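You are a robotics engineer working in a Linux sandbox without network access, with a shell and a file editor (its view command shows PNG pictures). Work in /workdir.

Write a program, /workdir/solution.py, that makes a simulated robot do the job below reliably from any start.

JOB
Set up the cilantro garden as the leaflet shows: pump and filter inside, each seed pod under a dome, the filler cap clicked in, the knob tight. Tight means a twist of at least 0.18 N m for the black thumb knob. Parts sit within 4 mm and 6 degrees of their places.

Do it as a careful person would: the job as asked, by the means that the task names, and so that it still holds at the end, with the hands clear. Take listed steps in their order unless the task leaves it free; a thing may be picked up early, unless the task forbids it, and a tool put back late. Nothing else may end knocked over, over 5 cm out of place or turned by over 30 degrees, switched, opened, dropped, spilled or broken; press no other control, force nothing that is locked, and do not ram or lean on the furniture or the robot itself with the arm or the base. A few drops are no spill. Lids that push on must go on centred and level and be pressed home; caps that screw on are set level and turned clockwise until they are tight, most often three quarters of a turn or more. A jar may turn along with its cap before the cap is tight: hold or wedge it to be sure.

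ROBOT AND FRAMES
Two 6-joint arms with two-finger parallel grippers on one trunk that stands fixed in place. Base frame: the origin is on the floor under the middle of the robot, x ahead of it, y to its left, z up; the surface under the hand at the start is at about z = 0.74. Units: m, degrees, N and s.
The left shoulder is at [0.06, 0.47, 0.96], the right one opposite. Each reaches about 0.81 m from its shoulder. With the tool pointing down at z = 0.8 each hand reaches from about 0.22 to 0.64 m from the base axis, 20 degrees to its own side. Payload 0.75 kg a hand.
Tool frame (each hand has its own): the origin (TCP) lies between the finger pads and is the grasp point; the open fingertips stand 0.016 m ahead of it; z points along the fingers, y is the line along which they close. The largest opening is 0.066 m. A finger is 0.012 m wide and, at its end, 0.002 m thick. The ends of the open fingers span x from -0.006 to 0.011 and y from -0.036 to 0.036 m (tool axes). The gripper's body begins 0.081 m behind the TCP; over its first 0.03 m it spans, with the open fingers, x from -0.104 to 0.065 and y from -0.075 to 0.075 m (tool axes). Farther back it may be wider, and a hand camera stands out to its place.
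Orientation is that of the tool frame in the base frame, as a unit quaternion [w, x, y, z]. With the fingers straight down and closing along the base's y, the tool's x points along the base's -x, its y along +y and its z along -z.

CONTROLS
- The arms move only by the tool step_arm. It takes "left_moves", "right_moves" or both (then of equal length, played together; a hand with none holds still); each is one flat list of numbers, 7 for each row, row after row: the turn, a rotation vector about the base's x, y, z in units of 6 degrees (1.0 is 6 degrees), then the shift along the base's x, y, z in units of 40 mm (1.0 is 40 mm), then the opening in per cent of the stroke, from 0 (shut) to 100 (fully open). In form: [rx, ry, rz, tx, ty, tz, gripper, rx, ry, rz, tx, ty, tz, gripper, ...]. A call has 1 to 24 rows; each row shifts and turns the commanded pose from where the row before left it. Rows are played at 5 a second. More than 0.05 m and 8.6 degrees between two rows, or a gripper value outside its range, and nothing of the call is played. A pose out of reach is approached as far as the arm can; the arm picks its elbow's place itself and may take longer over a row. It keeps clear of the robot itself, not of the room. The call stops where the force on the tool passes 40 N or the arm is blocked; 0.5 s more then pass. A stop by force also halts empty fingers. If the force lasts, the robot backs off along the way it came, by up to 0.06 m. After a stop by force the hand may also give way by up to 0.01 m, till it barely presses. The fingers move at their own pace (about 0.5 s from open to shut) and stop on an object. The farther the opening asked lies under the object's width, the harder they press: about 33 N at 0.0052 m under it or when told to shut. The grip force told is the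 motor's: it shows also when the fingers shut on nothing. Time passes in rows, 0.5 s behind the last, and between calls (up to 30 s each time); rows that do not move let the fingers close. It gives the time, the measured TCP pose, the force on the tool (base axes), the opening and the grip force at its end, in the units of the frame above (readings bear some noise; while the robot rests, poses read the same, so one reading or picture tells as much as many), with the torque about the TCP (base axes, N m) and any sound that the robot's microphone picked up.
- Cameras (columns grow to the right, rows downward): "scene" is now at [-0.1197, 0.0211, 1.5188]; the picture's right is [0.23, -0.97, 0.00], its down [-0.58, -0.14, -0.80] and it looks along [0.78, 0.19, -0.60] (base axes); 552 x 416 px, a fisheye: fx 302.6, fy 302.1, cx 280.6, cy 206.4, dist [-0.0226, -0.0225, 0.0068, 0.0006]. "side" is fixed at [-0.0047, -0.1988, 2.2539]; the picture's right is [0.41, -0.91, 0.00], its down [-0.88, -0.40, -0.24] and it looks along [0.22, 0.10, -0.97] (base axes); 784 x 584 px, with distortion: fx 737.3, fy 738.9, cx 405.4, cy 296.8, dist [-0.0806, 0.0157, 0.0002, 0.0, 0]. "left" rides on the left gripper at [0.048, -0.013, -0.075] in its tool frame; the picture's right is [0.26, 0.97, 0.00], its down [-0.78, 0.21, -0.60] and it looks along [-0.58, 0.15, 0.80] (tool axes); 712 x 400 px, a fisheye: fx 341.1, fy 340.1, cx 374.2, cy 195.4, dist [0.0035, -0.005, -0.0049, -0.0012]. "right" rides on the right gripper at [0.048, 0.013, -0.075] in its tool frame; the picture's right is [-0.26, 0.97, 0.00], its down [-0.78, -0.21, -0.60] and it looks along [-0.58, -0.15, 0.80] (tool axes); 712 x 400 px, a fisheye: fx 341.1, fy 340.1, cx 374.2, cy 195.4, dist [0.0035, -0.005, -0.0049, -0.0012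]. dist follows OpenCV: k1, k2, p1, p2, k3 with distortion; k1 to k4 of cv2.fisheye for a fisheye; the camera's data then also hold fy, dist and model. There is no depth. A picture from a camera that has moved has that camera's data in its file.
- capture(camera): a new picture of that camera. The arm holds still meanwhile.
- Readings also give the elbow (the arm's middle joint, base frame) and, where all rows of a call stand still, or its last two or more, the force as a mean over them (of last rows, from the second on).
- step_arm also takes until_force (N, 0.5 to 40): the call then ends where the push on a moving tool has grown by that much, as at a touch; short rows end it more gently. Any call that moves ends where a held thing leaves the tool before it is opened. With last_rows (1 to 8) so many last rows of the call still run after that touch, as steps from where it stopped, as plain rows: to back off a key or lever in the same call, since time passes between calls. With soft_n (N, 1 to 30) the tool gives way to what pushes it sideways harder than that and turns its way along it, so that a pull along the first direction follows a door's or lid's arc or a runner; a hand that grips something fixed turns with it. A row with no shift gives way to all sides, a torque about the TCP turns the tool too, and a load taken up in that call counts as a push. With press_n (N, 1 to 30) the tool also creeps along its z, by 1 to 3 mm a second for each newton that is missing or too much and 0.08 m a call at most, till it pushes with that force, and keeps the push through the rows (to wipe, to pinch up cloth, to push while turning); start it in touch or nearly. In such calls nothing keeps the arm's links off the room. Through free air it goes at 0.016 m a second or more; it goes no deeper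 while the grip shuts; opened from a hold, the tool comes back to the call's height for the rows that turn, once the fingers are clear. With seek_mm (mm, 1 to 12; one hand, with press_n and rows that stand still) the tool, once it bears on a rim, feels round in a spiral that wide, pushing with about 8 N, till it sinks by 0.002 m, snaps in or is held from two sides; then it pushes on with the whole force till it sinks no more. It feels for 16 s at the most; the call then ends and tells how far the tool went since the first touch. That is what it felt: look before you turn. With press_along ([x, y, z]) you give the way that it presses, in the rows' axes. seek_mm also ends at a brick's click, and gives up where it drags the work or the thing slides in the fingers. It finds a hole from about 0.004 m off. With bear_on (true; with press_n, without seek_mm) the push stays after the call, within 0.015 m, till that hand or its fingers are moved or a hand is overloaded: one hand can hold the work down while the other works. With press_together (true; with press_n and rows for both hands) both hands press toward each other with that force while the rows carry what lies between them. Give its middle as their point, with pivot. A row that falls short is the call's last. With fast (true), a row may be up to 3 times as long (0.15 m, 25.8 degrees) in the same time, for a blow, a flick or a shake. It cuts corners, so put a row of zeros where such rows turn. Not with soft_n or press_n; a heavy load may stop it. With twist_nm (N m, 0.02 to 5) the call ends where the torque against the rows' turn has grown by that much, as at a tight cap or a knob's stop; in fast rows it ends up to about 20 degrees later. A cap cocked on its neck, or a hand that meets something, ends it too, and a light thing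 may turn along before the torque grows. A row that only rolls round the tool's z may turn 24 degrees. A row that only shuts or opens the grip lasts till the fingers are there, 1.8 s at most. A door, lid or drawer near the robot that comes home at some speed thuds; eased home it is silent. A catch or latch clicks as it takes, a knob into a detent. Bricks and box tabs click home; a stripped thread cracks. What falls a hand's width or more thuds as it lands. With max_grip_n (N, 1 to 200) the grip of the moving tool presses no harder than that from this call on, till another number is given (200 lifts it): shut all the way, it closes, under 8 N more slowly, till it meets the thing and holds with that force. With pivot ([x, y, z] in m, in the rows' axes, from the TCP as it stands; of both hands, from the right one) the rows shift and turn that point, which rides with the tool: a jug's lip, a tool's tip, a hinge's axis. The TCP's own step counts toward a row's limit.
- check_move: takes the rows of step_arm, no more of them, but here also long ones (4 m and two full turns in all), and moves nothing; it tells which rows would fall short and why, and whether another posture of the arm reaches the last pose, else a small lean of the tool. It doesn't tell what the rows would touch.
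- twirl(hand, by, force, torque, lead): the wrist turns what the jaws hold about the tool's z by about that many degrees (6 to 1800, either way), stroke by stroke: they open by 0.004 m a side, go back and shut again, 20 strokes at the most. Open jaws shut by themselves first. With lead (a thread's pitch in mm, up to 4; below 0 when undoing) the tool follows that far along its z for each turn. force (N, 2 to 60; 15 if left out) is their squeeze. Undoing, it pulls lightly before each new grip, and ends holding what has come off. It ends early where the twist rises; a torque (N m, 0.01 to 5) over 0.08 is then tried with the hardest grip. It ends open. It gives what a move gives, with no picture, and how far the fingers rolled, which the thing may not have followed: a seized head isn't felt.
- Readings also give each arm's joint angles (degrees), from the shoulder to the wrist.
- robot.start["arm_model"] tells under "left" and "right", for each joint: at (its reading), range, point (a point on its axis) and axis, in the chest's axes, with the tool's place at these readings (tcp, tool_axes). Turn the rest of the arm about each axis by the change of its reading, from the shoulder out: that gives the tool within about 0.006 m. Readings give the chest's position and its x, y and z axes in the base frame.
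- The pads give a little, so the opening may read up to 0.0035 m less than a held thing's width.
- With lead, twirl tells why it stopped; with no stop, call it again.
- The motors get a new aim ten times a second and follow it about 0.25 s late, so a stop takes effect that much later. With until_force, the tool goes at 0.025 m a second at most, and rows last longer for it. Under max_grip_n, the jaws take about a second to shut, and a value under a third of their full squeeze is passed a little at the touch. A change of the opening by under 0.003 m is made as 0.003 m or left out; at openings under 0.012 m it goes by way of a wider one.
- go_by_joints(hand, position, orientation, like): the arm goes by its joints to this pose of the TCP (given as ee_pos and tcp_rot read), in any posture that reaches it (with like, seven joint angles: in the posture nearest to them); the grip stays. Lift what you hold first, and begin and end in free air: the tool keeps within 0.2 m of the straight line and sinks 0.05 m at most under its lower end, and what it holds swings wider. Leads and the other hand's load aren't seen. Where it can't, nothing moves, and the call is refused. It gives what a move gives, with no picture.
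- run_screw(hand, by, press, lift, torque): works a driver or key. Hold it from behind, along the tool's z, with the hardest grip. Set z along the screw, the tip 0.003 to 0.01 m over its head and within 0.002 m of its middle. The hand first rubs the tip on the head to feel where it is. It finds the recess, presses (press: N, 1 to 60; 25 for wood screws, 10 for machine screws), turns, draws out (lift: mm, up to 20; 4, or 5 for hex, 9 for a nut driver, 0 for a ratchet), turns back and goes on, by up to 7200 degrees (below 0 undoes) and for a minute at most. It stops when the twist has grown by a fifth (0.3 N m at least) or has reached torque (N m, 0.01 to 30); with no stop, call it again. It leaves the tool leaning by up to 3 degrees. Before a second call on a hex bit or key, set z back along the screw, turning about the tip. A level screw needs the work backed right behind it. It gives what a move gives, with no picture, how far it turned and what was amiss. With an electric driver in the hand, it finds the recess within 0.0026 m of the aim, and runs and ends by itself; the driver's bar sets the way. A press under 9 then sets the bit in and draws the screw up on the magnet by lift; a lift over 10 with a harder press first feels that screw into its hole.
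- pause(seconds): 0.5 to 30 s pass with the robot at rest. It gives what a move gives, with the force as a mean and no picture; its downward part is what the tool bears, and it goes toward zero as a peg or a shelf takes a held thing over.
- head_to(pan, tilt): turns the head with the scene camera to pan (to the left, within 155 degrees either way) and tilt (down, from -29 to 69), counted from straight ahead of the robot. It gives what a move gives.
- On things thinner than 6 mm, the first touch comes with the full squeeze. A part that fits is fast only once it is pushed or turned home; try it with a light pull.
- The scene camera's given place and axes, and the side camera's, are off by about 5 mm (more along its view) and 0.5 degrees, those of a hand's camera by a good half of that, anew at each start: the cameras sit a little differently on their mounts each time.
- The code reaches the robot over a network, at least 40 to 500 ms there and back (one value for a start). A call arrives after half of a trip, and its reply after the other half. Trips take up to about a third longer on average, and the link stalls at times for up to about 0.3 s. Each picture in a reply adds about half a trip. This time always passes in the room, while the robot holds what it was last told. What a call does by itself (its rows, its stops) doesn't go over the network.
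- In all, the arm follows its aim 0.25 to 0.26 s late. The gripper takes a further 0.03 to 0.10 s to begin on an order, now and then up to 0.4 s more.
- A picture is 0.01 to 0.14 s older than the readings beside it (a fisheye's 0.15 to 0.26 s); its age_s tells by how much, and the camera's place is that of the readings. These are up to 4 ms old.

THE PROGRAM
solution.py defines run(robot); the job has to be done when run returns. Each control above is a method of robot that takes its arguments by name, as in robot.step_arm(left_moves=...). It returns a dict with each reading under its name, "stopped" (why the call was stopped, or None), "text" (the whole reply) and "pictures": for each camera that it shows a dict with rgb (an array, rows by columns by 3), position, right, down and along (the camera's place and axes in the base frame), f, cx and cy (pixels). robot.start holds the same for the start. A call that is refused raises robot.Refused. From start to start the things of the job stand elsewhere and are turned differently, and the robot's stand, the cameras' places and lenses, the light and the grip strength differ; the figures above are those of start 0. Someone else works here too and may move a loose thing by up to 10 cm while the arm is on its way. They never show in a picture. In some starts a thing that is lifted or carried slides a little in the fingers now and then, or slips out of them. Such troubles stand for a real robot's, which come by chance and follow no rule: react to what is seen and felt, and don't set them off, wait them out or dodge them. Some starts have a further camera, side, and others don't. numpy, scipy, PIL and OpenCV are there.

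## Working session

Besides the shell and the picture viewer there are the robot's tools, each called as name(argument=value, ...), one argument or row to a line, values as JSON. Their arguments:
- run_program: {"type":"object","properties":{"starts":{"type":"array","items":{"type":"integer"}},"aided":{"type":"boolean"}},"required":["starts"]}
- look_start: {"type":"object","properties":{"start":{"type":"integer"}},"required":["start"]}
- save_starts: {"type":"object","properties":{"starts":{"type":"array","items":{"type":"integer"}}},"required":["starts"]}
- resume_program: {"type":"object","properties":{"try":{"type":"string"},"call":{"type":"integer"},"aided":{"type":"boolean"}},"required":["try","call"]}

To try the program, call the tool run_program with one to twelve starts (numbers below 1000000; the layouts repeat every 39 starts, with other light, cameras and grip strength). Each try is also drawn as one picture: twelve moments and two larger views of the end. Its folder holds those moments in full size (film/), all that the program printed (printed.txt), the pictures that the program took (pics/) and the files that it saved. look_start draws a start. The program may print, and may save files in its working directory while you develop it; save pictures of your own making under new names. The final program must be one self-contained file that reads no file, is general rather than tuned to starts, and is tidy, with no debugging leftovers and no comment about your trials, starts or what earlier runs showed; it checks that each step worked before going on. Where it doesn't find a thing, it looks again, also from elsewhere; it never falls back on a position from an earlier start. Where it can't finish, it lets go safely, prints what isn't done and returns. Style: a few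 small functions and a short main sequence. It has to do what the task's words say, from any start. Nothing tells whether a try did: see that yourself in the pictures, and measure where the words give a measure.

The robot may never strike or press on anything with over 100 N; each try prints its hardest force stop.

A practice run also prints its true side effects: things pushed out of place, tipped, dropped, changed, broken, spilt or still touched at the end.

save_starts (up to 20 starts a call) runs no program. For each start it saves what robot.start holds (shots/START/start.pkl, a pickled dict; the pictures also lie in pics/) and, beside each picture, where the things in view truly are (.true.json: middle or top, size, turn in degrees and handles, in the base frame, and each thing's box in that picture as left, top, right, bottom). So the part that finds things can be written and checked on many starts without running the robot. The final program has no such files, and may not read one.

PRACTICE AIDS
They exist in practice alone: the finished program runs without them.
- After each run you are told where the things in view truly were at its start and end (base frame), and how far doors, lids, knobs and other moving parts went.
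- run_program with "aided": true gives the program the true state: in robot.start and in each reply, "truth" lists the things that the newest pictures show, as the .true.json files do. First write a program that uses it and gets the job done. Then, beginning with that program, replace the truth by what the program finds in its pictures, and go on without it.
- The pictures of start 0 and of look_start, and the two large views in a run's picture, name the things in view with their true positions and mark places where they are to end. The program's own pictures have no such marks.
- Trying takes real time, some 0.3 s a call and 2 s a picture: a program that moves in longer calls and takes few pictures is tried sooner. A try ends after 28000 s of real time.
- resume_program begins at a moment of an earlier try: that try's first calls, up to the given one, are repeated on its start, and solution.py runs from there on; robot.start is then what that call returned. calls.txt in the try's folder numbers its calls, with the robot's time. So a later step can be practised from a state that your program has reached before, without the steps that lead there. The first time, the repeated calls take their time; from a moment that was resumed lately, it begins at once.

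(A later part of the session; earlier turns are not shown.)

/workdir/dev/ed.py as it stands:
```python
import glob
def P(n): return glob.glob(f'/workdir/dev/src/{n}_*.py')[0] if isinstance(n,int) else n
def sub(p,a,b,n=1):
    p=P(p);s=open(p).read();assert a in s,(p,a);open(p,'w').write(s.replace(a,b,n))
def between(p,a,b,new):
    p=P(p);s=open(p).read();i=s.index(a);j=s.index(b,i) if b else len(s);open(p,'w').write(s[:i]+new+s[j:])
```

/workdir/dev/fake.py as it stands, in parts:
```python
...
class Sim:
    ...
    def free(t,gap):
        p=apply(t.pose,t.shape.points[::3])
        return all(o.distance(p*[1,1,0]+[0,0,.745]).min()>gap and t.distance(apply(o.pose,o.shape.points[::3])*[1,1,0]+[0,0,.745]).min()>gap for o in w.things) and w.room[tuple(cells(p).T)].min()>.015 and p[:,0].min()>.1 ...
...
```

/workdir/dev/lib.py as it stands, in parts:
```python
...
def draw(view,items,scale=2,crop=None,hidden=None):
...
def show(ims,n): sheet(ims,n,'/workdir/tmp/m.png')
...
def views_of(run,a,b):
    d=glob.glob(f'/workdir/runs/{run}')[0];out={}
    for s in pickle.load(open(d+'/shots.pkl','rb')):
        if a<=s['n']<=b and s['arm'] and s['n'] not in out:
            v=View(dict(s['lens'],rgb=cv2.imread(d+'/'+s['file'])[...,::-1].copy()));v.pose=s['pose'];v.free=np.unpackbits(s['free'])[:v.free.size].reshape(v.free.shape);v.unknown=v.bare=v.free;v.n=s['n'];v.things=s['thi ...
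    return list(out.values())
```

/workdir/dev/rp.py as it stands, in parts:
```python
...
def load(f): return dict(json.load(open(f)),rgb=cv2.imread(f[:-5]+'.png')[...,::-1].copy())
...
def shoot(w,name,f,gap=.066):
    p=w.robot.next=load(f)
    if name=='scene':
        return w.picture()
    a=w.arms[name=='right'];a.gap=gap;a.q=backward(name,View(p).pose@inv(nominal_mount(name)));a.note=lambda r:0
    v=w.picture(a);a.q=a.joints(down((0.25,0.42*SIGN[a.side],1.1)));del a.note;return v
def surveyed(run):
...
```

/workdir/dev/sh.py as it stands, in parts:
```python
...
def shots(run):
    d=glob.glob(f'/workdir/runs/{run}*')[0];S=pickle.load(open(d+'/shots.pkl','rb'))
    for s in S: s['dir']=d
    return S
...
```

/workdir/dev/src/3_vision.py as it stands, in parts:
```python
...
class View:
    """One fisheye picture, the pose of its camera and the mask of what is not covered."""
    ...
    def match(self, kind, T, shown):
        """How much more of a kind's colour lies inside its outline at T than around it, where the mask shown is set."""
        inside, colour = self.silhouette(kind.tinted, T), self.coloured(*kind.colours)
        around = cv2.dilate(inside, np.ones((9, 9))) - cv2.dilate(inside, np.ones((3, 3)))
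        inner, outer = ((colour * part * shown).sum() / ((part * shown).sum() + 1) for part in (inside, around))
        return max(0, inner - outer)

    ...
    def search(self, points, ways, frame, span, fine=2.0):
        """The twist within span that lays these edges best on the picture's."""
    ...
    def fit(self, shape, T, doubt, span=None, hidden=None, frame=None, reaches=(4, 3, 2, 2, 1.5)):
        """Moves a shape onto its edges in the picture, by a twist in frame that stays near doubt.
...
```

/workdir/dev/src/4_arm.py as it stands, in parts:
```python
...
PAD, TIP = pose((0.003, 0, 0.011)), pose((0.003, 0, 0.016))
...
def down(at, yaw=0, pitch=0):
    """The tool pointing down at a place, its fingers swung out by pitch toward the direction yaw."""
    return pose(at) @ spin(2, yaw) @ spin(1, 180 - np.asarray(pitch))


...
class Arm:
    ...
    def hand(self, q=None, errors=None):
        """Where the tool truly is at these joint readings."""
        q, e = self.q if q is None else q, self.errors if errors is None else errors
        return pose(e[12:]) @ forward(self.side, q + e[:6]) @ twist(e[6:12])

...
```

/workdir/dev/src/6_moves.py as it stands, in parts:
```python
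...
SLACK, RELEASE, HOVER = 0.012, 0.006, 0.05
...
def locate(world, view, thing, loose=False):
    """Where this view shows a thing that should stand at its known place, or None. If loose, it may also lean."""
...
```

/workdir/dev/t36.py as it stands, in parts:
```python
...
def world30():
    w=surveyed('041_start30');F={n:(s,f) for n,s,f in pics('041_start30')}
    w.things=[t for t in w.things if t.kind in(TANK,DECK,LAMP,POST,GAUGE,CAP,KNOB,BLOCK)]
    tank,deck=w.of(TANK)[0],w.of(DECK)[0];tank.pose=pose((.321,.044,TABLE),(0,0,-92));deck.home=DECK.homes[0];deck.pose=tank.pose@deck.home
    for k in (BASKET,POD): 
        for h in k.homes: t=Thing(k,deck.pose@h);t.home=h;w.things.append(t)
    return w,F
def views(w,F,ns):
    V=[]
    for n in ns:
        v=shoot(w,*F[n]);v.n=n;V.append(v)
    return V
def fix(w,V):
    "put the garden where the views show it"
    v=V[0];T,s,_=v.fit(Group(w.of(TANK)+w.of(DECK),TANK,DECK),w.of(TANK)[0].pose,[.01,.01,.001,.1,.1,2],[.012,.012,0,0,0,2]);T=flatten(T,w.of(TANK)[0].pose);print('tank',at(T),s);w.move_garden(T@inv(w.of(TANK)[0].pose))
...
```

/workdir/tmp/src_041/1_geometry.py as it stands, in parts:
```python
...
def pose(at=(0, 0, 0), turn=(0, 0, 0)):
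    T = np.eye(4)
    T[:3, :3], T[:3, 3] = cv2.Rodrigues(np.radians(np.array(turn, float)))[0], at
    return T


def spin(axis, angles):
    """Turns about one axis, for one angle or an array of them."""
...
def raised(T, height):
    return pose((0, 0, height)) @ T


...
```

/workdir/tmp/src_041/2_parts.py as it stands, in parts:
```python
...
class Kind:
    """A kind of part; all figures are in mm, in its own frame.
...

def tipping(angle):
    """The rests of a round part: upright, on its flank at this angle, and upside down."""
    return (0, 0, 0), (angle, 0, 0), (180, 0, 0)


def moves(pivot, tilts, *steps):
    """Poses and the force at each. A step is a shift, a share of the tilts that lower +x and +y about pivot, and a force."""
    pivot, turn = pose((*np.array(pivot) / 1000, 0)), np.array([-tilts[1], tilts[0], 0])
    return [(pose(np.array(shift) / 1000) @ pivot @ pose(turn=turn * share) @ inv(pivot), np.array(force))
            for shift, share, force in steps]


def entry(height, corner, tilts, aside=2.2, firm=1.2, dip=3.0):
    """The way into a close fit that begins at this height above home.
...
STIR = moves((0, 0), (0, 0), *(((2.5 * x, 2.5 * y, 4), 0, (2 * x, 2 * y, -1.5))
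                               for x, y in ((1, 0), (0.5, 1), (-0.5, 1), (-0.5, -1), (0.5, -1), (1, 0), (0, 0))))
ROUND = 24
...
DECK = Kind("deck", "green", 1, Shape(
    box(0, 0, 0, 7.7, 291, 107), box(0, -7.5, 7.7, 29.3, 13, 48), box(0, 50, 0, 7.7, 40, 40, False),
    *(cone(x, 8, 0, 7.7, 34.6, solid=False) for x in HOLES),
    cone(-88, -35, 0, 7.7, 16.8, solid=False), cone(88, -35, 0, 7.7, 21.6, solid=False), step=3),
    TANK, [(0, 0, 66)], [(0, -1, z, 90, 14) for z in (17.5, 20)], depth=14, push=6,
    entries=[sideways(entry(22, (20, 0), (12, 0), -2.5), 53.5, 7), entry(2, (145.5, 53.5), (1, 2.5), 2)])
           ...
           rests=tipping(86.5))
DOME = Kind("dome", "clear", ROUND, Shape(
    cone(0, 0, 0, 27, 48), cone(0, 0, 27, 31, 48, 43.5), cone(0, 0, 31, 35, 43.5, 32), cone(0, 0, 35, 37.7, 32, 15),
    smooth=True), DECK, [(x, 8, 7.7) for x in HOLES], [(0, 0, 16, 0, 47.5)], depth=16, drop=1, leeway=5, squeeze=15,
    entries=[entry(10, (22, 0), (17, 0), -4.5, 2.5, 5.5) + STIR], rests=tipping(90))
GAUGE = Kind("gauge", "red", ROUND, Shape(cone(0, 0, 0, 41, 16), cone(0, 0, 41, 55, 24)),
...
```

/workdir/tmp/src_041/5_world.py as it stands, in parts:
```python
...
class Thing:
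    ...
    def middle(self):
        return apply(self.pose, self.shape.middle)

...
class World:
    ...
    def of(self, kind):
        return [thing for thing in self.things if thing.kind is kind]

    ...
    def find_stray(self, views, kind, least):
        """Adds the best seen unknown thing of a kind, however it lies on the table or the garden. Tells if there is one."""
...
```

View /workdir/tmp/m.png

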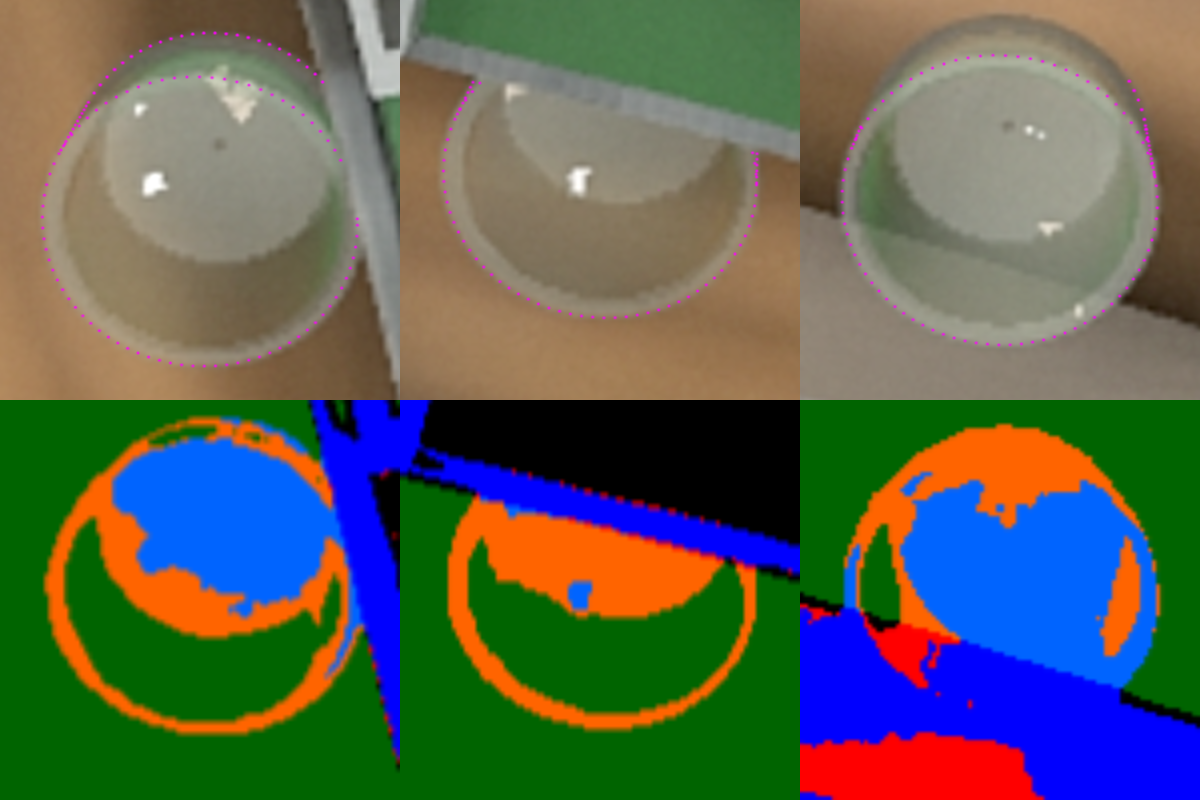

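```bash
cd /workdir/dev; . ~/.env; cat > t37.py <<'EOF'
from t36 import *
import re
lib.DBG=lambda k,*a: print(' | '.join(a[0][:3])) if k=='strays' else None
DOME.colours=sys.argv[1].split('+')
def seat(w,idx):
    for i in idx: t=Thing(DOME,w.of(DECK)[0].pose@DOME.homes[i]);t.home=DOME.homes[i];w.things.append(t)
w,F=world30();fix(w,views(w,F,(554,)));T0=list(w.things)
for ns in ((554,551,559),(541,544,547),(564,567,570),(574,578,581),(585,588,591),(597,600,603),(612,615,619),(551,554,559,564,567,570,574,578,581,585,588,591,597,600,603)):
    w.things=list(T0);seat(w,(0,2,1));t=time.time();print(30,ns[0],len(ns),end=' ');w.find_stray(views(w,F,ns),DOME,.1)
rest=[t for t in surveyed('041_start30').of(DOME) if t.pose[1,3]>-.28]
for ns in ((410,413,416),(419,443,446,449)):
    w.things=list(T0)+rest;print(30,ns[0],len(ns),end=' ');w.find_stray(views(w,F,ns),DOME,.1)
for run in ('040_start159','040_start65','040_start62','040_start63','040_start169','040_start175'):
    L=open(f'../runs/{run}/log.txt').read();m=re.search(r'Trouble: the dome slipped',L)
    if not m: continue
    ns=[int(x) for x in re.findall(r'^ *(\d+) +\d+ strays',L[m.end():],re.M)][:4]
    pre=[int(x) for x in re.findall(r'^ *(\d+) +\d+ step ',L[:m.end()],re.M)][-1]
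    xy=np.array(re.findall(r'plan +dome <(\S+) (\S+)',L[:m.end()])[-1],float)/1e3
    for n in ns:
        w=ck(run,pre);w.things.remove(min(w.of(DOME),key=lambda t:norm(t.pose[:2,3]-xy)));V=views_of(run,n-10,n)
        if not V or n-ns[0]>60: continue
        tr=[t for t in V[-1].truth if 'dome' in t['name'] and min([norm(u.middle()[:2]-t['centre'][:2]) for u in w.of(DOME)])>.025]
        print(run,n,len(V),[(t['centre'],t.get('tilt')) for t in tr],end=' ');w.find_stray(V,DOME,.1)
EOF
(OMP_NUM_THREADS=1 python t37.py clear > ../tmp/g0.txt 2>&1 &); OMP_NUM_THREADS=1 python t37.py clear+white; sleep 4; echo; cat ../tmp/g0.txt
```

```text
tank <321 46 740 y-93 l0> 0.6045078936945328
30 554 3 12.3 <409 88 778 y0 l180> | 6.7 <411 90 740 y0 l0> | 6.4 <401 100 764 y36 l90>
30 541 3 3.7 <730 -418 764 y16 l90> | 3.3 <742 -437 740 y0 l0> | 2.9 <741 -448 764 y-165 l90>
30 564 3 5.5 <408 96 740 y-0 l0> | 2.5 <785 -104 764 y169 l90> | 2.4 <739 -455 764 y180 l90>
30 574 3 
30 585 3 4.2 <787 -80 764 y177 l90> | 2.9 <221 -212 764 y116 l90> | 2.9 <230 -189 764 y24 l90>
30 597 3 9.0 <411 92 778 y-0 l180> | 7.3 <405 79 740 y-0 l0> | 2.1 <799 -88 764 y-101 l90>
30 612 3 12.6 <409 88 778 y0 l180> | 6.7 <411 90 740 y0 l0> | 6.1 <401 100 764 y36 l90>
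30 551 15 17.3 <409 88 778 y0 l180> | 9.7 <411 90 740 y0 l0> | 9.3 <401 100 764 y36 l90>
30 410 3 14.8 <359 -40 824 y-0 l0> | 12.0 <368 -41 847 y-97 l90> | 11.3 <337 -47 847 y110 l90>
30 419 4 20.9 <358 -40 851 y0 l180> | 18.9 <358 -40 824 y-0 l0> | 13.9 <365 -42 814 y0 l0>
040_start159 807 3 [([0.598, -0.411, 0.764], 113)] 6.5 <600 -414 740 y0 l0> | 5.3 <600 -414 778 y0 l180> | 5.0 <613 -406 764 y-70 l90>
040_start159 817 4 [([0.598, -0.411, 0.764], 113)] 6.4 <598 -412 778 y0 l180> | 5.8 <603 -429 764 y-159 l90> | 5.7 <600 -411 740 y0 l0>
040_start159 817 4 [([0.598, -0.411, 0.764], 113)] 6.4 <598 -412 778 y0 l180> | 5.8 <603 -429 764 y-159 l90> | 5.7 <600 -411 740 y0 l0>
040_start159 828 3 [([0.598, -0.411, 0.764], 113)] 1.5 <163 238 764 y94 l90>
040_start65 513 3 [([0.532, -0.315, 0.759], 180)] 10.6 <549 -319 740 y0 l0> | 9.0 <543 -317 778 y-0 l180> | 8.9 <533 -308 764 y49 l90>
040_start65 522 4 [([0.532, -0.315, 0.759], 180)] 9.6 <541 -318 778 y0 l180> | 4.7 <539 -314 740 y0 l0> | 4.5 <556 -309 764 y-61 l90>
040_start62 527 3 [([0.52, -0.386, 0.759], 0)] 8.6 <521 -386 740 y-0 l0> | 6.7 <523 -371 764 y-10 l90> | 6.4 <517 -405 764 y171 l90>
040_start62 536 4 [([0.52, -0.386, 0.759], 0)] 10.0 <522 -388 740 y-0 l0> | 5.5 <531 -368 764 y-33 l90> | 5.4 <519 -405 764 y177 l90>
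040_start175 496 3 [([0.423, -0.565, 0.759], 0)] 4.2 <421 -564 740 y-0 l0> | 3.7 <421 -547 764 y-11 l90> | 3.7 <439 -566 764 y-99 l90>
040_start175 505 4 [([0.423, -0.565, 0.759], 0)] 7.5 <421 -565 740 y0 l0> | 4.7 <439 -560 764 y-70 l90> | 4.1 <406 -583 764 y139 l90>

tank <321 46 740 y-93 l0> 0.6045078936945328
30 554 3 2.4 <411 90 740 y0 l0> | 2.3 <220 347 764 y67 l90> | 1.8 <218 313 764 y69 l90>
30 541 3 1.9 <248 161 764 y-89 l90> | 1.8 <248 131 764 y-89 l90>
30 564 3 5.3 <408 96 740 y-0 l0> | 5.1 <409 78 778 y-0 l180> | 2.2 <349 -77 838 y90 l90>
30 574 3 2.2 <214 218 764 y-151 l90>
30 585 3 2.9 <221 -212 764 y116 l90> | 2.9 <230 -189 764 y24 l90> | 2.7 <219 -203 764 y88 l90>
30 597 3 1.6 <228 459 764 y49 l90> | 1.4 <225 451 764 y78 l90> | 1.2 <366 -103 838 y-180 l90>
30 612 3 1.5 <226 327 764 y16 l90> | 1.5 <228 290 764 y168 l90> | 1.4 <219 322 764 y46 l90>
30 551 15 
30 410 3 12.6 <359 -40 824 y-0 l0> | 9.5 <365 -40 814 y0 l0> | 8.8 <368 -41 847 y-102 l90>
30 419 4 10.6 <365 -42 814 y0 l0> | 9.9 <356 -40 861 y0 l180> | 6.6 <367 -52 847 y-136 l90>
040_start159 807 3 [([0.598, -0.411, 0.764], 113)] 4.7 <600 -414 740 y0 l0> | 3.7 <592 -397 764 y30 l90> | 3.5 <608 -424 764 y-151 l90>
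040_start159 817 4 [([0.598, -0.411, 0.764], 113)] 5.0 <598 -412 778 y0 l180> | 4.4 <600 -411 740 y0 l0> | 4.3 <604 -429 764 y-155 l90>
040_start159 817 4 [([0.598, -0.411, 0.764], 113)] 5.0 <598 -412 778 y0 l180> | 4.4 <600 -411 740 y0 l0> | 4.3 <604 -429 764 y-155 l90>
040_start159 828 3 [([0.598, -0.411, 0.764], 113)] 
040_start65 513 3 [([0.532, -0.315, 0.759], 180)] 10.6 <549 -319 740 y0 l0> | 9.0 <543 -317 778 y-0 l180> | 8.9 <533 -308 764 y49 l90>
040_start65 522 4 [([0.532, -0.315, 0.759], 180)] 9.4 <541 -318 778 y0 l180> | 4.5 <539 -314 740 y0 l0> | 4.4 <556 -309 764 y-61 l90>
040_start62 527 3 [([0.52, -0.386, 0.759], 0)] 8.2 <521 -386 740 y-0 l0> | 6.4 <523 -371 764 y-10 l90> | 6.1 <513 -369 764 y19 l90>
040_start62 536 4 [([0.52, -0.386, 0.759], 0)] 9.6 <522 -388 740 y-0 l0> | 5.4 <518 -406 764 y169 l90> | 5.2 <509 -403 764 y140 l90>
040_start175 496 3 [([0.423, -0.565, 0.759], 0)] 4.0 <421 -564 740 y-0 l0> | 3.6 <421 -547 764 y-11 l90> | 3.6 <439 -566 764 y-99 l90>
040_start175 505 4 [([0.423, -0.565, 0.759], 0)] 7.3 <421 -565 740 y0 l0> | 4.6 <439 -560 764 y-70 l90> | 4.0 <435 -551 764 y-41 l90>
```

```bash
cd /workdir/dev; . ~/.env; python - <<'EOF'
from ed import *
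sub(2,'DOME = Kind("dome", "clear", ROUND','DOME = Kind("dome", "clear white", ROUND')
sub(2,"entries=[entry(10, (22, 0), (17, 0), -4.5, 2.5, 5.5) + STIR], rests=tipping(90))","entries=[entry(10, (22, 0), (17, 0), -4.5, 2.5, 5.5) + STIR], rests=tipping(90, 113))")
between(2,"def tipping(angle):","def moves(",'''def tipping(*angles):
    """The rests of a round part: upright, on its flank at these angles, and upside down."""
    return [(angle, 0, 0) for angle in (0, *angles, 180)]


''')
EOF
cat > t38.py <<'EOF'
from t36 import *
import re
def table(kind,view,hand,held,hidden):
    pads,known=hand@PAD,hand@held;out=[]
    for slid in (0,.004,.008):
        T,s,_=view.fit(kind.shape,raised(known,-slid),[0.0015,0.0007,0.002,1,2,1],None,hidden,pads);out.append((s,view.match(kind,T,view.free),'s%d'%(slid*1e3),T))
    for angle in (0,*range(20,170,20),*range(-20,-170,-20)):
        T,s,_=view.fit(kind.shape,pads@spin(1,angle)@inv(pads)@known,[0.003,0.0007,0.003,2,5,2],[0.007,0,0.007,0,10,0],hidden,pads);out.append((s,view.match(kind,T,view.free),angle,T))
    return out
if sys.argv[1]=='30':
    w,F=world30();a=w.arms[1];v=shoot(w,*F[372]);d=min(surveyed('041_start30').of(DOME),key=lambda t:t.pose[1,3])
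    seen=locate(w,v,d);held=inv(v.pose@inv(a.mount)@pose((0,0,HOVER)))@seen;print(mm(held))
    v=shoot(w,*F[382],gap=.0465);t=time.time();o=table(DOME,v,v.pose@inv(a.mount),held,None);print(time.time()-t)
    print(' '.join('%s:%.2f/%.2f'%(x[2],x[0],x[1]) for x in o));o.sort(key=lambda x:-x[0]-x[1]/2)
    show([draw(v,[(DOME.shape,x[3])],2,(440,440)) for x in o[:4]],4)
else:
    K=BY[sys.argv[1]]
    for d in sorted(glob.glob('../runs/03[679]_start*')+glob.glob('../runs/040_start*')):
        for s in pickle.load(open(d+'/shots.pkl','rb')):
            if s['tag'].startswith('hold '+K.name) and float(s['tag'].split()[-1])<float(sys.argv[2]):
                v=View(dict(s['lens'],rgb=cv2.imread(d+'/'+s['file'])[...,::-1].copy()));v.pose=s['pose'];v.free=np.unpackbits(s['free'])[:v.free.size].reshape(v.free.shape);A=s['arm']
                o=table(K,v,v.pose@inv(A['mount']),A['held'],None);f=lambda x:'%s:%.2f/%.2f'%(x[2],x[0],x[1]);key=lambda x:x[0]+x[1]/2
                b0,b1=max(o[:4],key=key),max(o[4:],key=key)
                print(d.split('/')[-1],s['n'],s['tag'],f(b0),f(b1),'gain %.2f'%(key(b1)-key(b0)),flush=True)
EOF
(OMP_NUM_THREADS=1 timeout 100 python t38.py dome 0.5 > ../tmp/g0.txt 2>&1 &); OMP_NUM_THREADS=1 python t38.py 30; OMP_NUM_THREADS=1 python t37.py clear+white | grep 159; sleep 20; cat ../tmp/g0.txt
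```

```text
(-11.2 1.7 25.1 | 0.1 175.3 -2.9)
0.8345956802368164
s0:0.03/0.20 s4:0.07/0.29 s8:0.10/0.34 0:0.15/0.49 20:0.31/0.67 40:0.49/0.63 60:0.07/0.35 80:0.28/0.35 100:0.40/0.62 120:0.33/0.70 140:0.49/0.51 160:0.43/0.52 -20:0.16/0.05 -40:0.30/0.65 -60:0.29/0.63 -80:0.36/0.62 -100:0.26/0.70 -120:0.30/0.59 -140:0.32/0.48 -160:0.44/0.44
040_start159 807 3 [([0.598, -0.411, 0.764], 113)] 7.5 <609 -403 773 y-56 l113> | 6.5 <600 -414 740 y0 l0> | 5.3 <600 -414 778 y0 l180>
040_start159 817 4 [([0.598, -0.411, 0.764], 113)] 9.8 <607 -406 773 y-51 l113> | 6.4 <598 -412 778 y0 l180> | 5.8 <603 -429 764 y-159 l90>
040_start159 817 4 [([0.598, -0.411, 0.764], 113)] 9.8 <607 -406 773 y-51 l113> | 6.4 <598 -412 778 y0 l180> | 5.8 <603 -429 764 y-159 l90>
040_start159 828 3 [([0.598, -0.411, 0.764], 113)] 1.5 <163 238 764 y94 l90>
036_start16 439 hold dome 0.48 0:0.51/0.45 -40:0.52/0.46 gain 0.01
036_start16 545 hold dome 0.42 0:0.45/0.31 20:0.59/0.25 gain 0.11
036_start18 403 hold dome 0.48 s0:0.46/0.68 -20:0.62/0.60 gain 0.12
036_start18 423 hold dome 0.46 0:0.59/0.28 -20:0.49/0.29 gain -0.09
036_start81 476 hold dome 0.49 s0:0.49/0.81 140:0.64/0.66 gain 0.07
036_start82 97 hold dome 0.49 s0:0.48/0.89 140:0.55/0.80 gain 0.02
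036_start82 406 hold dome 0.46 0:0.55/0.42 140:0.47/0.36 gain -0.11
036_start82 451 hold dome 0.49 0:0.54/0.49 140:0.54/0.47 gain -0.01
036_start82 459 hold dome 0.49 s0:0.50/0.36 -20:0.42/0.38 gain -0.06
036_start89 462 hold dome 0.38 0:0.39/0.32 40:0.60/0.39 gain 0.25
036_start89 470 hold dome 0.36 0:0.40/0.49 40:0.56/0.48 gain 0.16
036_start89 478 hold dome 0.45 0:0.46/0.45 40:0.73/0.55 gain 0.32
036_start89 494 hold dome 0.34 0:0.34/0.25 40:0.51/0.13 gain 0.11
036_start89 505 hold dome 0.40 0:0.38/0.38 -40:0.52/0.47 gain 0.17
036_start89 619 hold dome 0.43 0:0.45/0.83 140:0.69/0.76 gain 0.20
037_start118 477 hold dome 0.43 0:0.45/0.76 160:0.59/0.73 gain 0.12
037_start118 485 hold dome 0.49 0:0.49/0.71 40:0.54/0.68 gain 0.04
037_start118 493 hold dome 0.43 s0:0.50/0.76 -40:0.49/0.77 gain -0.01
037_start17 573 hold dome 0.49 0:0.55/0.68 140:0.42/0.59 gain -0.17
037_start20 462 hold dome 0.48 0:0.52/0.60 20:0.44/0.50 gain -0.13
037_start20 485 hold dome 0.37 0:0.36/0.80 -20:0.48/0.79 gain 0.11
037_start20 508 hold dome 0.43 0:0.49/0.81 -20:0.51/0.83 gain 0.02
037_start51 483 hold dome 0.47 0:0.53/0.20 160:0.54/0.22 gain 0.02
037_start52 511 hold dome 0.44 0:0.49/0.27 120:0.49/0.25 gain -0.01
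037_start53 532 hold dome 0.47 0:0.46/0.55 140:0.59/0.54 gain 0.12
037_start55 537 hold dome 0.47 0:0.55/0.60 140:0.56/0.57 gain 0.00
039_start119 544 hold dome 0.49 s0:0.52/0.51 140:0.61/0.47 gain 0.07
039_start125 396 hold dome 0.48 0:0.50/0.58 -40:0.41/0.45 gain -0.16
039_start125 437 hold dome 0.38 0:0.39/0.70 -20:0.36/0.71 gain -0.02
039_start127 104 hold dome 0.48 0:0.50/0.86 -40:0.51/0.84 gain -0.00
039_start94 577 hold dome 0.46 0:0.43/0.63 -160:0.48/0.67 gain 0.07
040_start158 529 hold dome 0.47 0:0.53/0.40 140:0.59/0.41 gain 0.07
040_start159 1239 hold dome 0.48 s8:0.51/0.94 -40:0.46/0.80 gain -0.12
040_start169 607 hold dome 0.38 0:0.46/0.15 160:0.56/0.15 gain 0.10
040_start169 631 hold dome 0.37 0:0.42/0.38 20:0.43/0.34 gain -0.01
040_start65 605 hold dome 0.44 0:0.47/0.88 -20:0.43/0.83 gain -0.06
040_start65 729 hold dome 0.47 0:0.57/0.86 -40:0.45/0.87 gain -0.11
```

View /workdir/tmp/m.png

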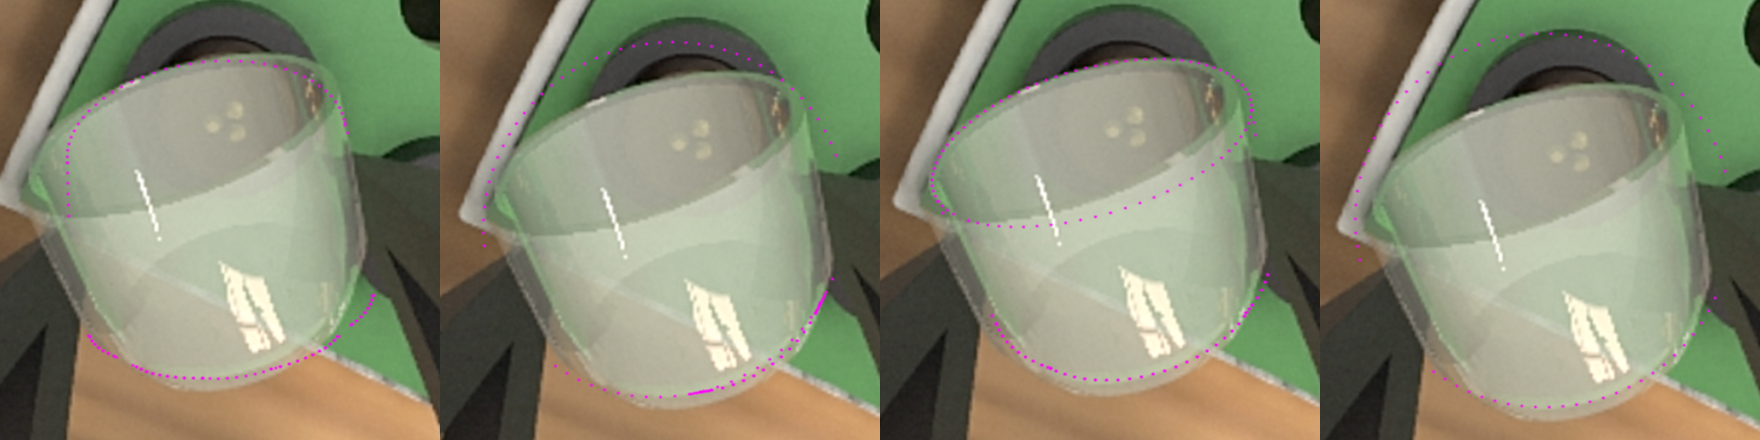

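```bash
cd /workdir; cat > tmp/h.py <<'EOF'
import glob,re
for f in sorted(glob.glob('runs/0[234]*_start*/log.txt')):
    L=open(f).read().split('\n')
    for i,l in enumerate(L):
        m=re.search(r'hold +(\w+) share (\S+) \[(.*)\]',l)
        if m:
            v=[float(x) for x in m[3].replace('|','').split()]
            prev=[x for x in L[max(0,i-3):i] if ' grip ' in x]
            if prev and (sum(x*x for x in v[3:])**.5>7 or sum(x*x for x in v[:3])**.5>4.5): print(f.split('/')[1],l)
EOF
python3 tmp/h.py 2>/dev/null || (. ~/.env; python tmp/h.py); awk '$1>=450 && $1<=560' runs/036_start89/log.txt | cut -c1-190
```

```text
023_start9  585  1017 hold    post share 0.88 [0.7 -0.1 -4.6 | 0.1 0.0 0.2]
029_start9  566   983 hold    post share 0.87 [0.1 -0.6 -4.6 | -0.4 0.4 0.2]
031_start42  191   391 hold    pump share 0.66 [1.1 -0.1 -4.9 | -0.4 -0.6 0.3]
031_start42  572  1150 hold    dome share 0.60 [-0.8 -0.2 -5.3 | -0.9 -0.1 -0.0]
031_start43  368   646 hold    pod share 0.62 [-0.4 6.0 -0.6 | -3.0 0.2 0.1]
031_start43  614  1066 hold    dome share 0.70 [-0.1 0.6 -5.6 | -0.2 -0.1 -0.0]
031_start44  322   500 hold    pod share 0.65 [1.4 1.3 -4.2 | 1.3 -2.6 0.0]
031_start45  475   793 hold    dome share 0.75 [-0.6 -0.5 -6.4 | -0.6 -0.3 -0.0]
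031_start46  598  1046 hold    dome share 0.70 [-0.6 0.5 -7.3 | 0.6 -0.1 0.0]
031_start49  455   744 hold    dome share 0.70 [-0.2 0.4 -7.1 | -0.5 0.5 -0.0]
031_start49  480   786 hold    dome share 0.63 [-0.6 -0.3 -7.6 | 0.2 0.1 -0.0]
031_start50   59   112 hold    deck share 0.89 [5.5 0.0 0.7 | 0.3 -15.6 0.1]
031_start86  443   808 hold    dome share 0.44 [-0.6 -2.1 6.6 | -0.2 0.1 0.1]
031_start86  525   958 hold    post share 0.84 [2.1 -0.1 -4.2 | -0.6 -0.5 0.8]
031_start87  450   704 hold    dome share 0.44 [-3.9 2.9 -3.9 | 4.4 4.7 -0.4]
036_start15  165   272 hold    filter share 0.95 [-0.1 3.6 1.1 | 8.2 0.5 0.5]
036_start16  119   220 hold    pump share 0.95 [-1.2 1.3 -5.5 | -0.2 -0.5 0.2]
036_start16  376   668 hold    pod share 0.83 [6.2 4.9 1.5 | 4.7 -6.6 -0.3]
036_start79  233   416 hold    deck share 0.88 [-0.3 0.4 -5.6 | 0.6 0.5 0.0]
036_start81  499   788 hold    dome share 0.57 [-0.5 -0.8 -4.7 | 0.3 0.4 -0.0]
036_start89   62   109 hold    deck share 0.87 [4.3 0.0 -0.5 | -0.3 -12.3 0.2]
037_start118  310   508 hold    basket share 0.69 [0.7 -5.3 0.9 | -4.9 -0.6 0.0]
037_start118  393   637 hold    pod share 0.82 [0.3 -1.4 5.3 | 9.1 -0.9 -0.6]
037_start118  477   754 hold    dome share 0.43 [-0.7 0.4 -8.2 | 0.1 -0.0 -0.0]
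037_start17  182   335 hold    filter share 0.95 [-0.3 -0.9 -5.9 | -1.8 0.2 0.5]
037_start17  212   383 hold    deck share 0.89 [0.5 0.5 -7.0 | -0.0 -0.7 -0.1]
037_start20  618   992 hold    lamp share 0.83 [3.9 0.1 3.1 | -0.7 -1.8 0.8]
037_start21   59   109 hold    deck share 0.92 [0.0 0.1 -8.6 | 0.3 -1.4 0.1]
037_start22  366   607 hold    dome share 0.56 [0.9 -1.1 -4.6 | -0.5 0.0 -0.0]
037_start53  264   422 hold    basket share 0.78 [-0.0 -0.0 -4.9 | 0.2 -0.7 -0.0]
037_start53  433   656 hold    pod share 0.88 [-14.3 -7.1 3.8 | -8.2 17.1 -0.1]
037_start55  397   658 hold    pod share 0.95 [-12.7 -4.7 3.5 | -6.2 17.1 -0.0]
037_start55  440   731 hold    pod share 0.85 [-12.3 -4.3 4.1 | -6.1 17.3 0.1]
037_start55  483   807 hold    pod share 0.84 [10.8 6.3 1.6 | 9.0 -15.1 0.3]
037_start55  624  1041 hold    dome share 0.63 [0.0 0.8 -4.6 | 0.4 0.2 -0.0]
037_start58  405   776 hold    pod share 0.93 [-13.2 -7.0 4.9 | -9.2 18.5 0.0]
037_start58  453   872 hold    pod share 0.78 [-5.8 11.0 2.0 | 15.4 9.0 -0.8]
037_start89   61   108 hold    deck share 0.88 [3.5 0.3 -0.8 | 1.0 -11.8 0.1]
037_start89  619   991 hold    knob share 0.87 [8.0 -0.5 2.6 | -0.6 -37.1 -0.3]
039_start117  117   216 hold    dome share 0.52 [2.6 -0.6 -5.0 | -0.2 -1.3 0.0]
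039_start123  508   900 hold    dome share 0.69 [-0.2 -0.4 -4.5 | -0.6 -0.3 0.0]
039_start123  671  1207 hold    lamp share 0.93 [2.8 0.1 3.8 | -0.2 -2.2 0.1]
039_start23   60   109 hold    deck share 0.92 [3.5 -0.4 -0.4 | -1.5 -10.4 0.1]
039_start24  619  1304 hold    lamp share 0.67 [-4.6 0.3 -3.9 | -0.3 3.9 0.4]
039_start25  446   804 hold    dome share 0.56 [1.0 1.3 -4.5 | -0.0 -0.6 -0.0]
039_start61  370   576 hold    dome share 0.64 [3.7 -2.2 -1.8 | -2.5 -5.4 0.1]
039_start94  577  1096 hold    dome share 0.46 [0.1 0.6 -6.1 | -0.8 0.3 -0.0]
040_start159  433   841 hold    deck share 0.90 [-0.2 0.5 -6.3 | 0.1 0.4 -0.1]
040_start159 1239  2587 hold    dome share 0.48 [-0.8 -0.1 -7.4 | -1.8 0.2 0.1]
040_start159 1331  2807 hold    dome share 0.59 [-0.5 -1.1 -6.0 | -1.2 -0.1 -0.3]
040_start169  784  1483 hold    lamp share 0.87 [0.7 -1.4 5.1 | -0.3 -0.6 -0.7]
040_start175  341   679 hold    basket share 0.86 [0.0 -0.2 -5.4 | -0.5 0.4 0.0]
040_start62   60   124 hold    deck share 0.96 [6.2 0.1 0.6 | 0.1 -20.0 -0.2]
040_start65  686  1172 hold    dome share 0.60 [-0.5 -0.6 -4.9 | -0.7 0.0 0.0]
040_start65  769  1331 hold    dome share 0.60 [-0.5 -0.7 -4.8 | -0.7 -0.5 -0.5]
040_start65  810  1409 hold    dome share 0.58 [-0.4 -0.6 -4.7 | -0.7 -0.0 -0.0]
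 450   693 grip    dome right gap 45.5 grip 13.5 [1.2 -0.3 -0.4 | -0.4 -0.3 0.0]
 454   700 hold    dome share 0.65 [0.5 0.4 -0.4 | -0.4 -0.0 -0.0]
 454   700 locate  deck share 0.88 [0.2 0.9 0.1 | 0.1 0.0 0.1]
 458   705 over    dome to home (-4.2 -0.6 17.3 | -4.1 -13.3 -0.1) to aim (0.0 -1.7 -1.1 | -0.5 0.2 -0.0) gap 44.7 F [1.5 2.3 4.1] 
 459   708 in      dome to home (0.5 4.2 14.6 | 1.4 -0.2 -0.2) to aim (0.5 4.2 10.6 | 1.4 -0.2 -0.2) gap 44.7 F [-1.6 -4.6 15.9] 
 462   711 hold    dome share 0.38 [1.7 4.8 3.3 | 2.9 -0.1 0.0]
 462   711 locate  deck share 0.93 [0.0 0.7 0.5 | 0.1 -0.0 0.1]
 466   715 over    dome to home (-1.9 0.6 19.7 | -3.5 -13.6 -0.3) to aim (2.9 -0.7 0.7 | 0.0 -0.1 -0.3) gap 44.7 F [ 2.5  5.2 -0.6] 
 467   718 in      dome to home (7.7 1.5 15.6 | 1.2 -0.4 -0.7) to aim (7.7 1.5 11.6 | 1.2 -0.4 -0.7) gap 45.0 F [-0.5 -2.5 11.7] 
 470   721 hold    dome share 0.36 [-0.0 -0.9 0.8 | -0.2 -0.3 -0.0]
 470   721 locate  deck share 0.94 [0.9 -0.3 0.7 | 0.2 -0.1 0.4]
 474   725 over    dome to home (-6.1 2.5 18.5 | -3.4 -13.6 0.2) to aim (-1.6 1.3 0.6 | 0.2 -0.0 0.1) gap 45.0 F [-0.4  2.3  6.6] 
 475   729 in      dome to home (7.9 -0.2 14.5 | 0.6 -0.5 -0.8) to aim (7.9 -0.2 10.5 | 0.6 -0.5 -0.8) gap 44.7 F [-2.3 -5.8  9.3] 
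 478   731 hold    dome share 0.45 [1.5 3.5 0.9 | -1.5 0.1 -0.1]
 478   731 locate  deck share 0.95 [0.8 -0.5 0.6 | 0.2 -0.1 0.3]
 482   736 over    dome to home (-2.8 2.4 18.4 | -6.7 -12.1 -0.4) to aim (1.2 0.1 -0.1 | 0.2 0.0 -0.4) gap 44.7 F [0.8 1.8 3.8] 
 483   739 in      dome to home (8.9 -1.9 16.5 | 0.9 -0.3 -0.9) to aim (8.9 -1.9 12.5 | 0.9 -0.3 -0.9) gap 44.7 F [ 0.4 -1.4  3.3] 
 486   741 hold    dome share 0.58 [1.4 2.7 -0.5 | -7.6 1.5 -0.3]
 486   741 locate  deck share 0.95 [0.7 -0.2 0.6 | 0.2 -0.1 0.4]
 490   746 over    dome to home (-2.4 4.1 18.6 | -12.0 -7.0 0.2) to aim (-0.1 -0.0 0.3 | 0.1 0.0 0.2) gap 44.7 F [ 2.5  6.6 -1.1] 
 491   749 in      dome to home (9.1 -0.8 17.2 | 1.3 -0.4 -1.1) to aim (9.1 -0.8 13.2 | 1.3 -0.4 -1.1) gap 47.1 F [2.  1.7 4.7] 
 494   751 hold    dome share 0.34 [0.8 0.8 2.3 | -6.5 -0.6 0.2]
 494   751 locate  deck share 0.93 [0.6 -1.0 0.6 | 0.2 -0.1 0.2]
 498   756 over    dome to home (-4.1 5.4 20.2 | -13.2 -3.6 0.4) to aim (-2.8 0.5 2.2 | 0.3 -0.1 0.4) gap 47.3 F [-0.2  6.1  0.2] 
 499   759 in      dome to home (2.2 5.4 20.0 | 1.8 -0.5 -0.4) to aim (2.2 5.4 16.0 | 1.8 -0.5 -0.4) gap 47.3 F [-1.9  2.9 12.1] 
 502   765 locate  tank share 0.71 [0.6 0.0 -0.0 | -0.0 -0.0 -0.2]
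 505   772 hold    dome share 0.40 [-2.6 1.3 0.1 | -1.1 -3.3 -0.3]
 516   783 map     22 things
 516   783 step    ===== dome cpu 93
 516   783 plan    dome <411 -402 740 y2 l0> cost 3.1 ('right', '<411 -405 767 y-103 l150>', 0.0475)
 520   792 locate  dome share 0.64 [-0.5 -0.5 -0.0 | 0.0 0.0 0.0]
 524   797 grip    dome right gap 46.0 grip 13.6 [0.9 0.2 -0.3 | 0.2 -0.1 -0.1]
 528   804 hold    dome share 0.65 [0.1 0.5 -0.1 | 0.2 0.2 -0.0]
 528   804 locate  deck share 0.94 [0.8 -0.5 0.6 | 0.2 -0.1 0.3]
 531   808 over    dome to home (-3.7 0.7 18.7 | -3.5 -13.5 -0.1) to aim (0.8 -0.5 0.2 | 0.1 -0.0 -0.2) gap 45.5 F [-0.8 -3.   1.5] 
 532   811 in      dome to home (1.3 -0.7 2.1 | -0.2 -0.0 -0.6) to aim (1.3 -0.7 -1.9 | -0.2 -0.0 -0.6) gap 45.5 F [-1.1 -2.2  1.3] 
 533   813 in      dome to home (1.0 -0.9 -0.3 | 0.0 -0.0 -0.7) to aim (1.0 -0.9 -1.3 | 0.0 -0.0 -0.7) gap 45.5 F [0.98 2.7  1.73] 
 538   820 locate  dome share 0.53 [2.9 1.7 -0.9 | -0.0 -1.6 0.0]
 538   820 locate  deck share 0.95 [1.1 0.7 0.2 | -0.0 0.1 -0.2]
 538   820 seat    dome (1.0 -1.3 -1.0 | -1.7 -0.0 0.3) 1.6
 538   820 step    ===== dome cpu 95
 538   820 plan    dome <387 -303 740 y-19 l0> cost 0.8 ('right', '<390 -303 767 y-169 l180>', 0.0475)
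 538   820 route   rise 0.00 bow 0.06 clear 0.023 beyond 0
 541   825 locate  dome share 0.71 [-0.5 0.6 0.9 | 0.0 -0.0 0.0]
 545   830 grip    dome right gap 45.5 grip 12.4 [0.7 0.6 -0.6 | -0.1 0.1 0.1]
 549   836 hold    dome share 0.72 [0.4 0.3 -0.9 | -1.0 0.6 0.0]
 549   836 locate  deck share 1.00 [0.7 0.0 0.7 | -0.1 -0.1 -0.2]
 553   840 over    dome to home (2.8 2.0 18.5 | -10.0 10.1 0.0) to aim (-0.5 -1.3 -0.2 | -0.1 0.2 0.0) gap 45.5 F [-0.8 -3.2  0. ] 
 554   844 in      dome to home (-1.2 -0.9 2.6 | 0.0 -0.0 -0.2) to aim (-1.2 -0.9 -1.4 | 0.0 -0.0 -0.2) gap 46.8 F [1.5 0.5 0.5] 
 555   845 in      dome to home (-1.2 -0.5 0.9 | -0.1 -0.3 -0.2) to aim (-1.2 -0.5 -0.1 | -0.1 -0.3 -0.2) gap 47.3 F [0.72 0.19 1.22] 
 560   850 locate  dome share 0.76 [-0.1 0.2 -0.1 | 1.8 -3.6 1.3]
 560   850 locate  deck share 0.81 [0.5 0.0 -0.3 | -0.0 0.1 -0.1]
 560   850 seat    dome (0.1 0.3 0.2 | -3.6 -2.0 1.4) 1.7
 560   850 step    ===== dome cpu 97
 560   850 plan    dome <534 -276 740 y-105 l0> cost 1.5 ('right', '<533 -280 766 y75 l170>', 0.0475)
```

```bash
cd /workdir/dev; ls; wc -l src/*; diff -r src ../tmp/src_041
```

```text
a.py
base.py
build.py
calib.py
cam.py
crops.py
dimfit.py
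dims.py
dry.py
e.py
ed.py
fake.py
fing.py
fing2.py
fitdims.py
harness.py
lg.sh
lib.py
plot.py
replay.py
rp.py
sh.py
shapes.py
sheet.py
sp.py
src
stat.py
t1.py
t10.py
t11.py
t12.py
t13.py
t14.py
t15.py
t16.py
t17.py
t18.py
t19.py
t2.py
t20.py
t21.py
t22.py
t23.py
t24.py
t25.py
t26.py
t27.py
t28.py
t29.py
t3.py
t30.py
t31.py
t32.py
t33.py
t34.py
t35.py
t36.py
t37.py
t38.py
t4.py
t5.py
t6.py
t7.py
t8.py
t9.py
tries.py
vis.py
why.py
x.py
x_dome.py
x_drop.py
x_lamp.py
  144 src/1_geometry.py
  111 src/2_parts.py
  209 src/3_vision.py
  210 src/4_arm.py
  338 src/5_world.py
  555 src/6_moves.py
  163 src/7_tank.py
  127 src/8_main.py
 1857 total
diff -r src/2_parts.py ../tmp/src_041/2_parts.py
24,26c24,26
< def tipping(*angles):
<     """The rests of a round part: upright, on its flank at these angles, and upside down."""
<     return [(angle, 0, 0) for angle in (0, *angles, 180)]
---
> def tipping(angle):
>     """The rests of a round part: upright, on its flank at this angle, and upside down."""
>     return (0, 0, 0), (angle, 0, 0), (180, 0, 0)
86c86
< DOME = Kind("dome", "clear white", ROUND, Shape(
---
> DOME = Kind("dome", "clear", ROUND, Shape(
89c89
<     entries=[entry(10, (22, 0), (17, 0), -4.5, 2.5, 5.5) + STIR], rests=tipping(90, 113))
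---
>     entries=[entry(10, (22, 0), (17, 0), -4.5, 2.5, 5.5) + STIR], rests=tipping(90))
diff -r src/6_moves.py ../tmp/src_041/6_moves.py
44c44
<     kind, best, reached = thing.kind, (NO_WAY, None, None, None), False
---
>     kind, best = thing.kind, (NO_WAY, None, None, None)
46c46
<     skews, slack = (0, 20, -20, 40, -40) if short and kind in (PUMP, FILTER) else (0,), 0.009 * (short > 0)
---
>     skews = (0, 20, -20, 40, -40) if short and kind in (PUMP, FILTER) else (0,)
51,52c51,52
<             pick = effort(world, arm, thing.pose @ tools, gape(kind, grip, width), slack=slack) + abs(skew) / 10
<             place = effort(world, arm, goal @ tools, width + RELEASE, thing, slack=slack).min(0)
---
>             pick = effort(world, arm, thing.pose @ tools, gape(kind, grip, width), slack=3 * short) + abs(skew) / 10
>             place = effort(world, arm, goal @ tools, width + RELEASE, thing, slack=3 * short).min(0)
57c57
<             k, reached = np.unravel_index(cost.argmin(), cost.shape), reached or pick.min() < NO_WAY
---
>             k = np.unravel_index(cost.argmin(), cost.shape)
60,61c60
<     most = 0 if at_home or kind is LAMP else 0.003 if reached or kind.is_long else kind.shape.radius / 2.7
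<     return best if best[1] or short + 0.003 > most else best_grasp(world, thing, goal, arms, short=short + 0.003)
---
>     return best if best[1] or at_home or short or kind is LAMP else best_grasp(world, thing, goal, arms, short=0.003)
```

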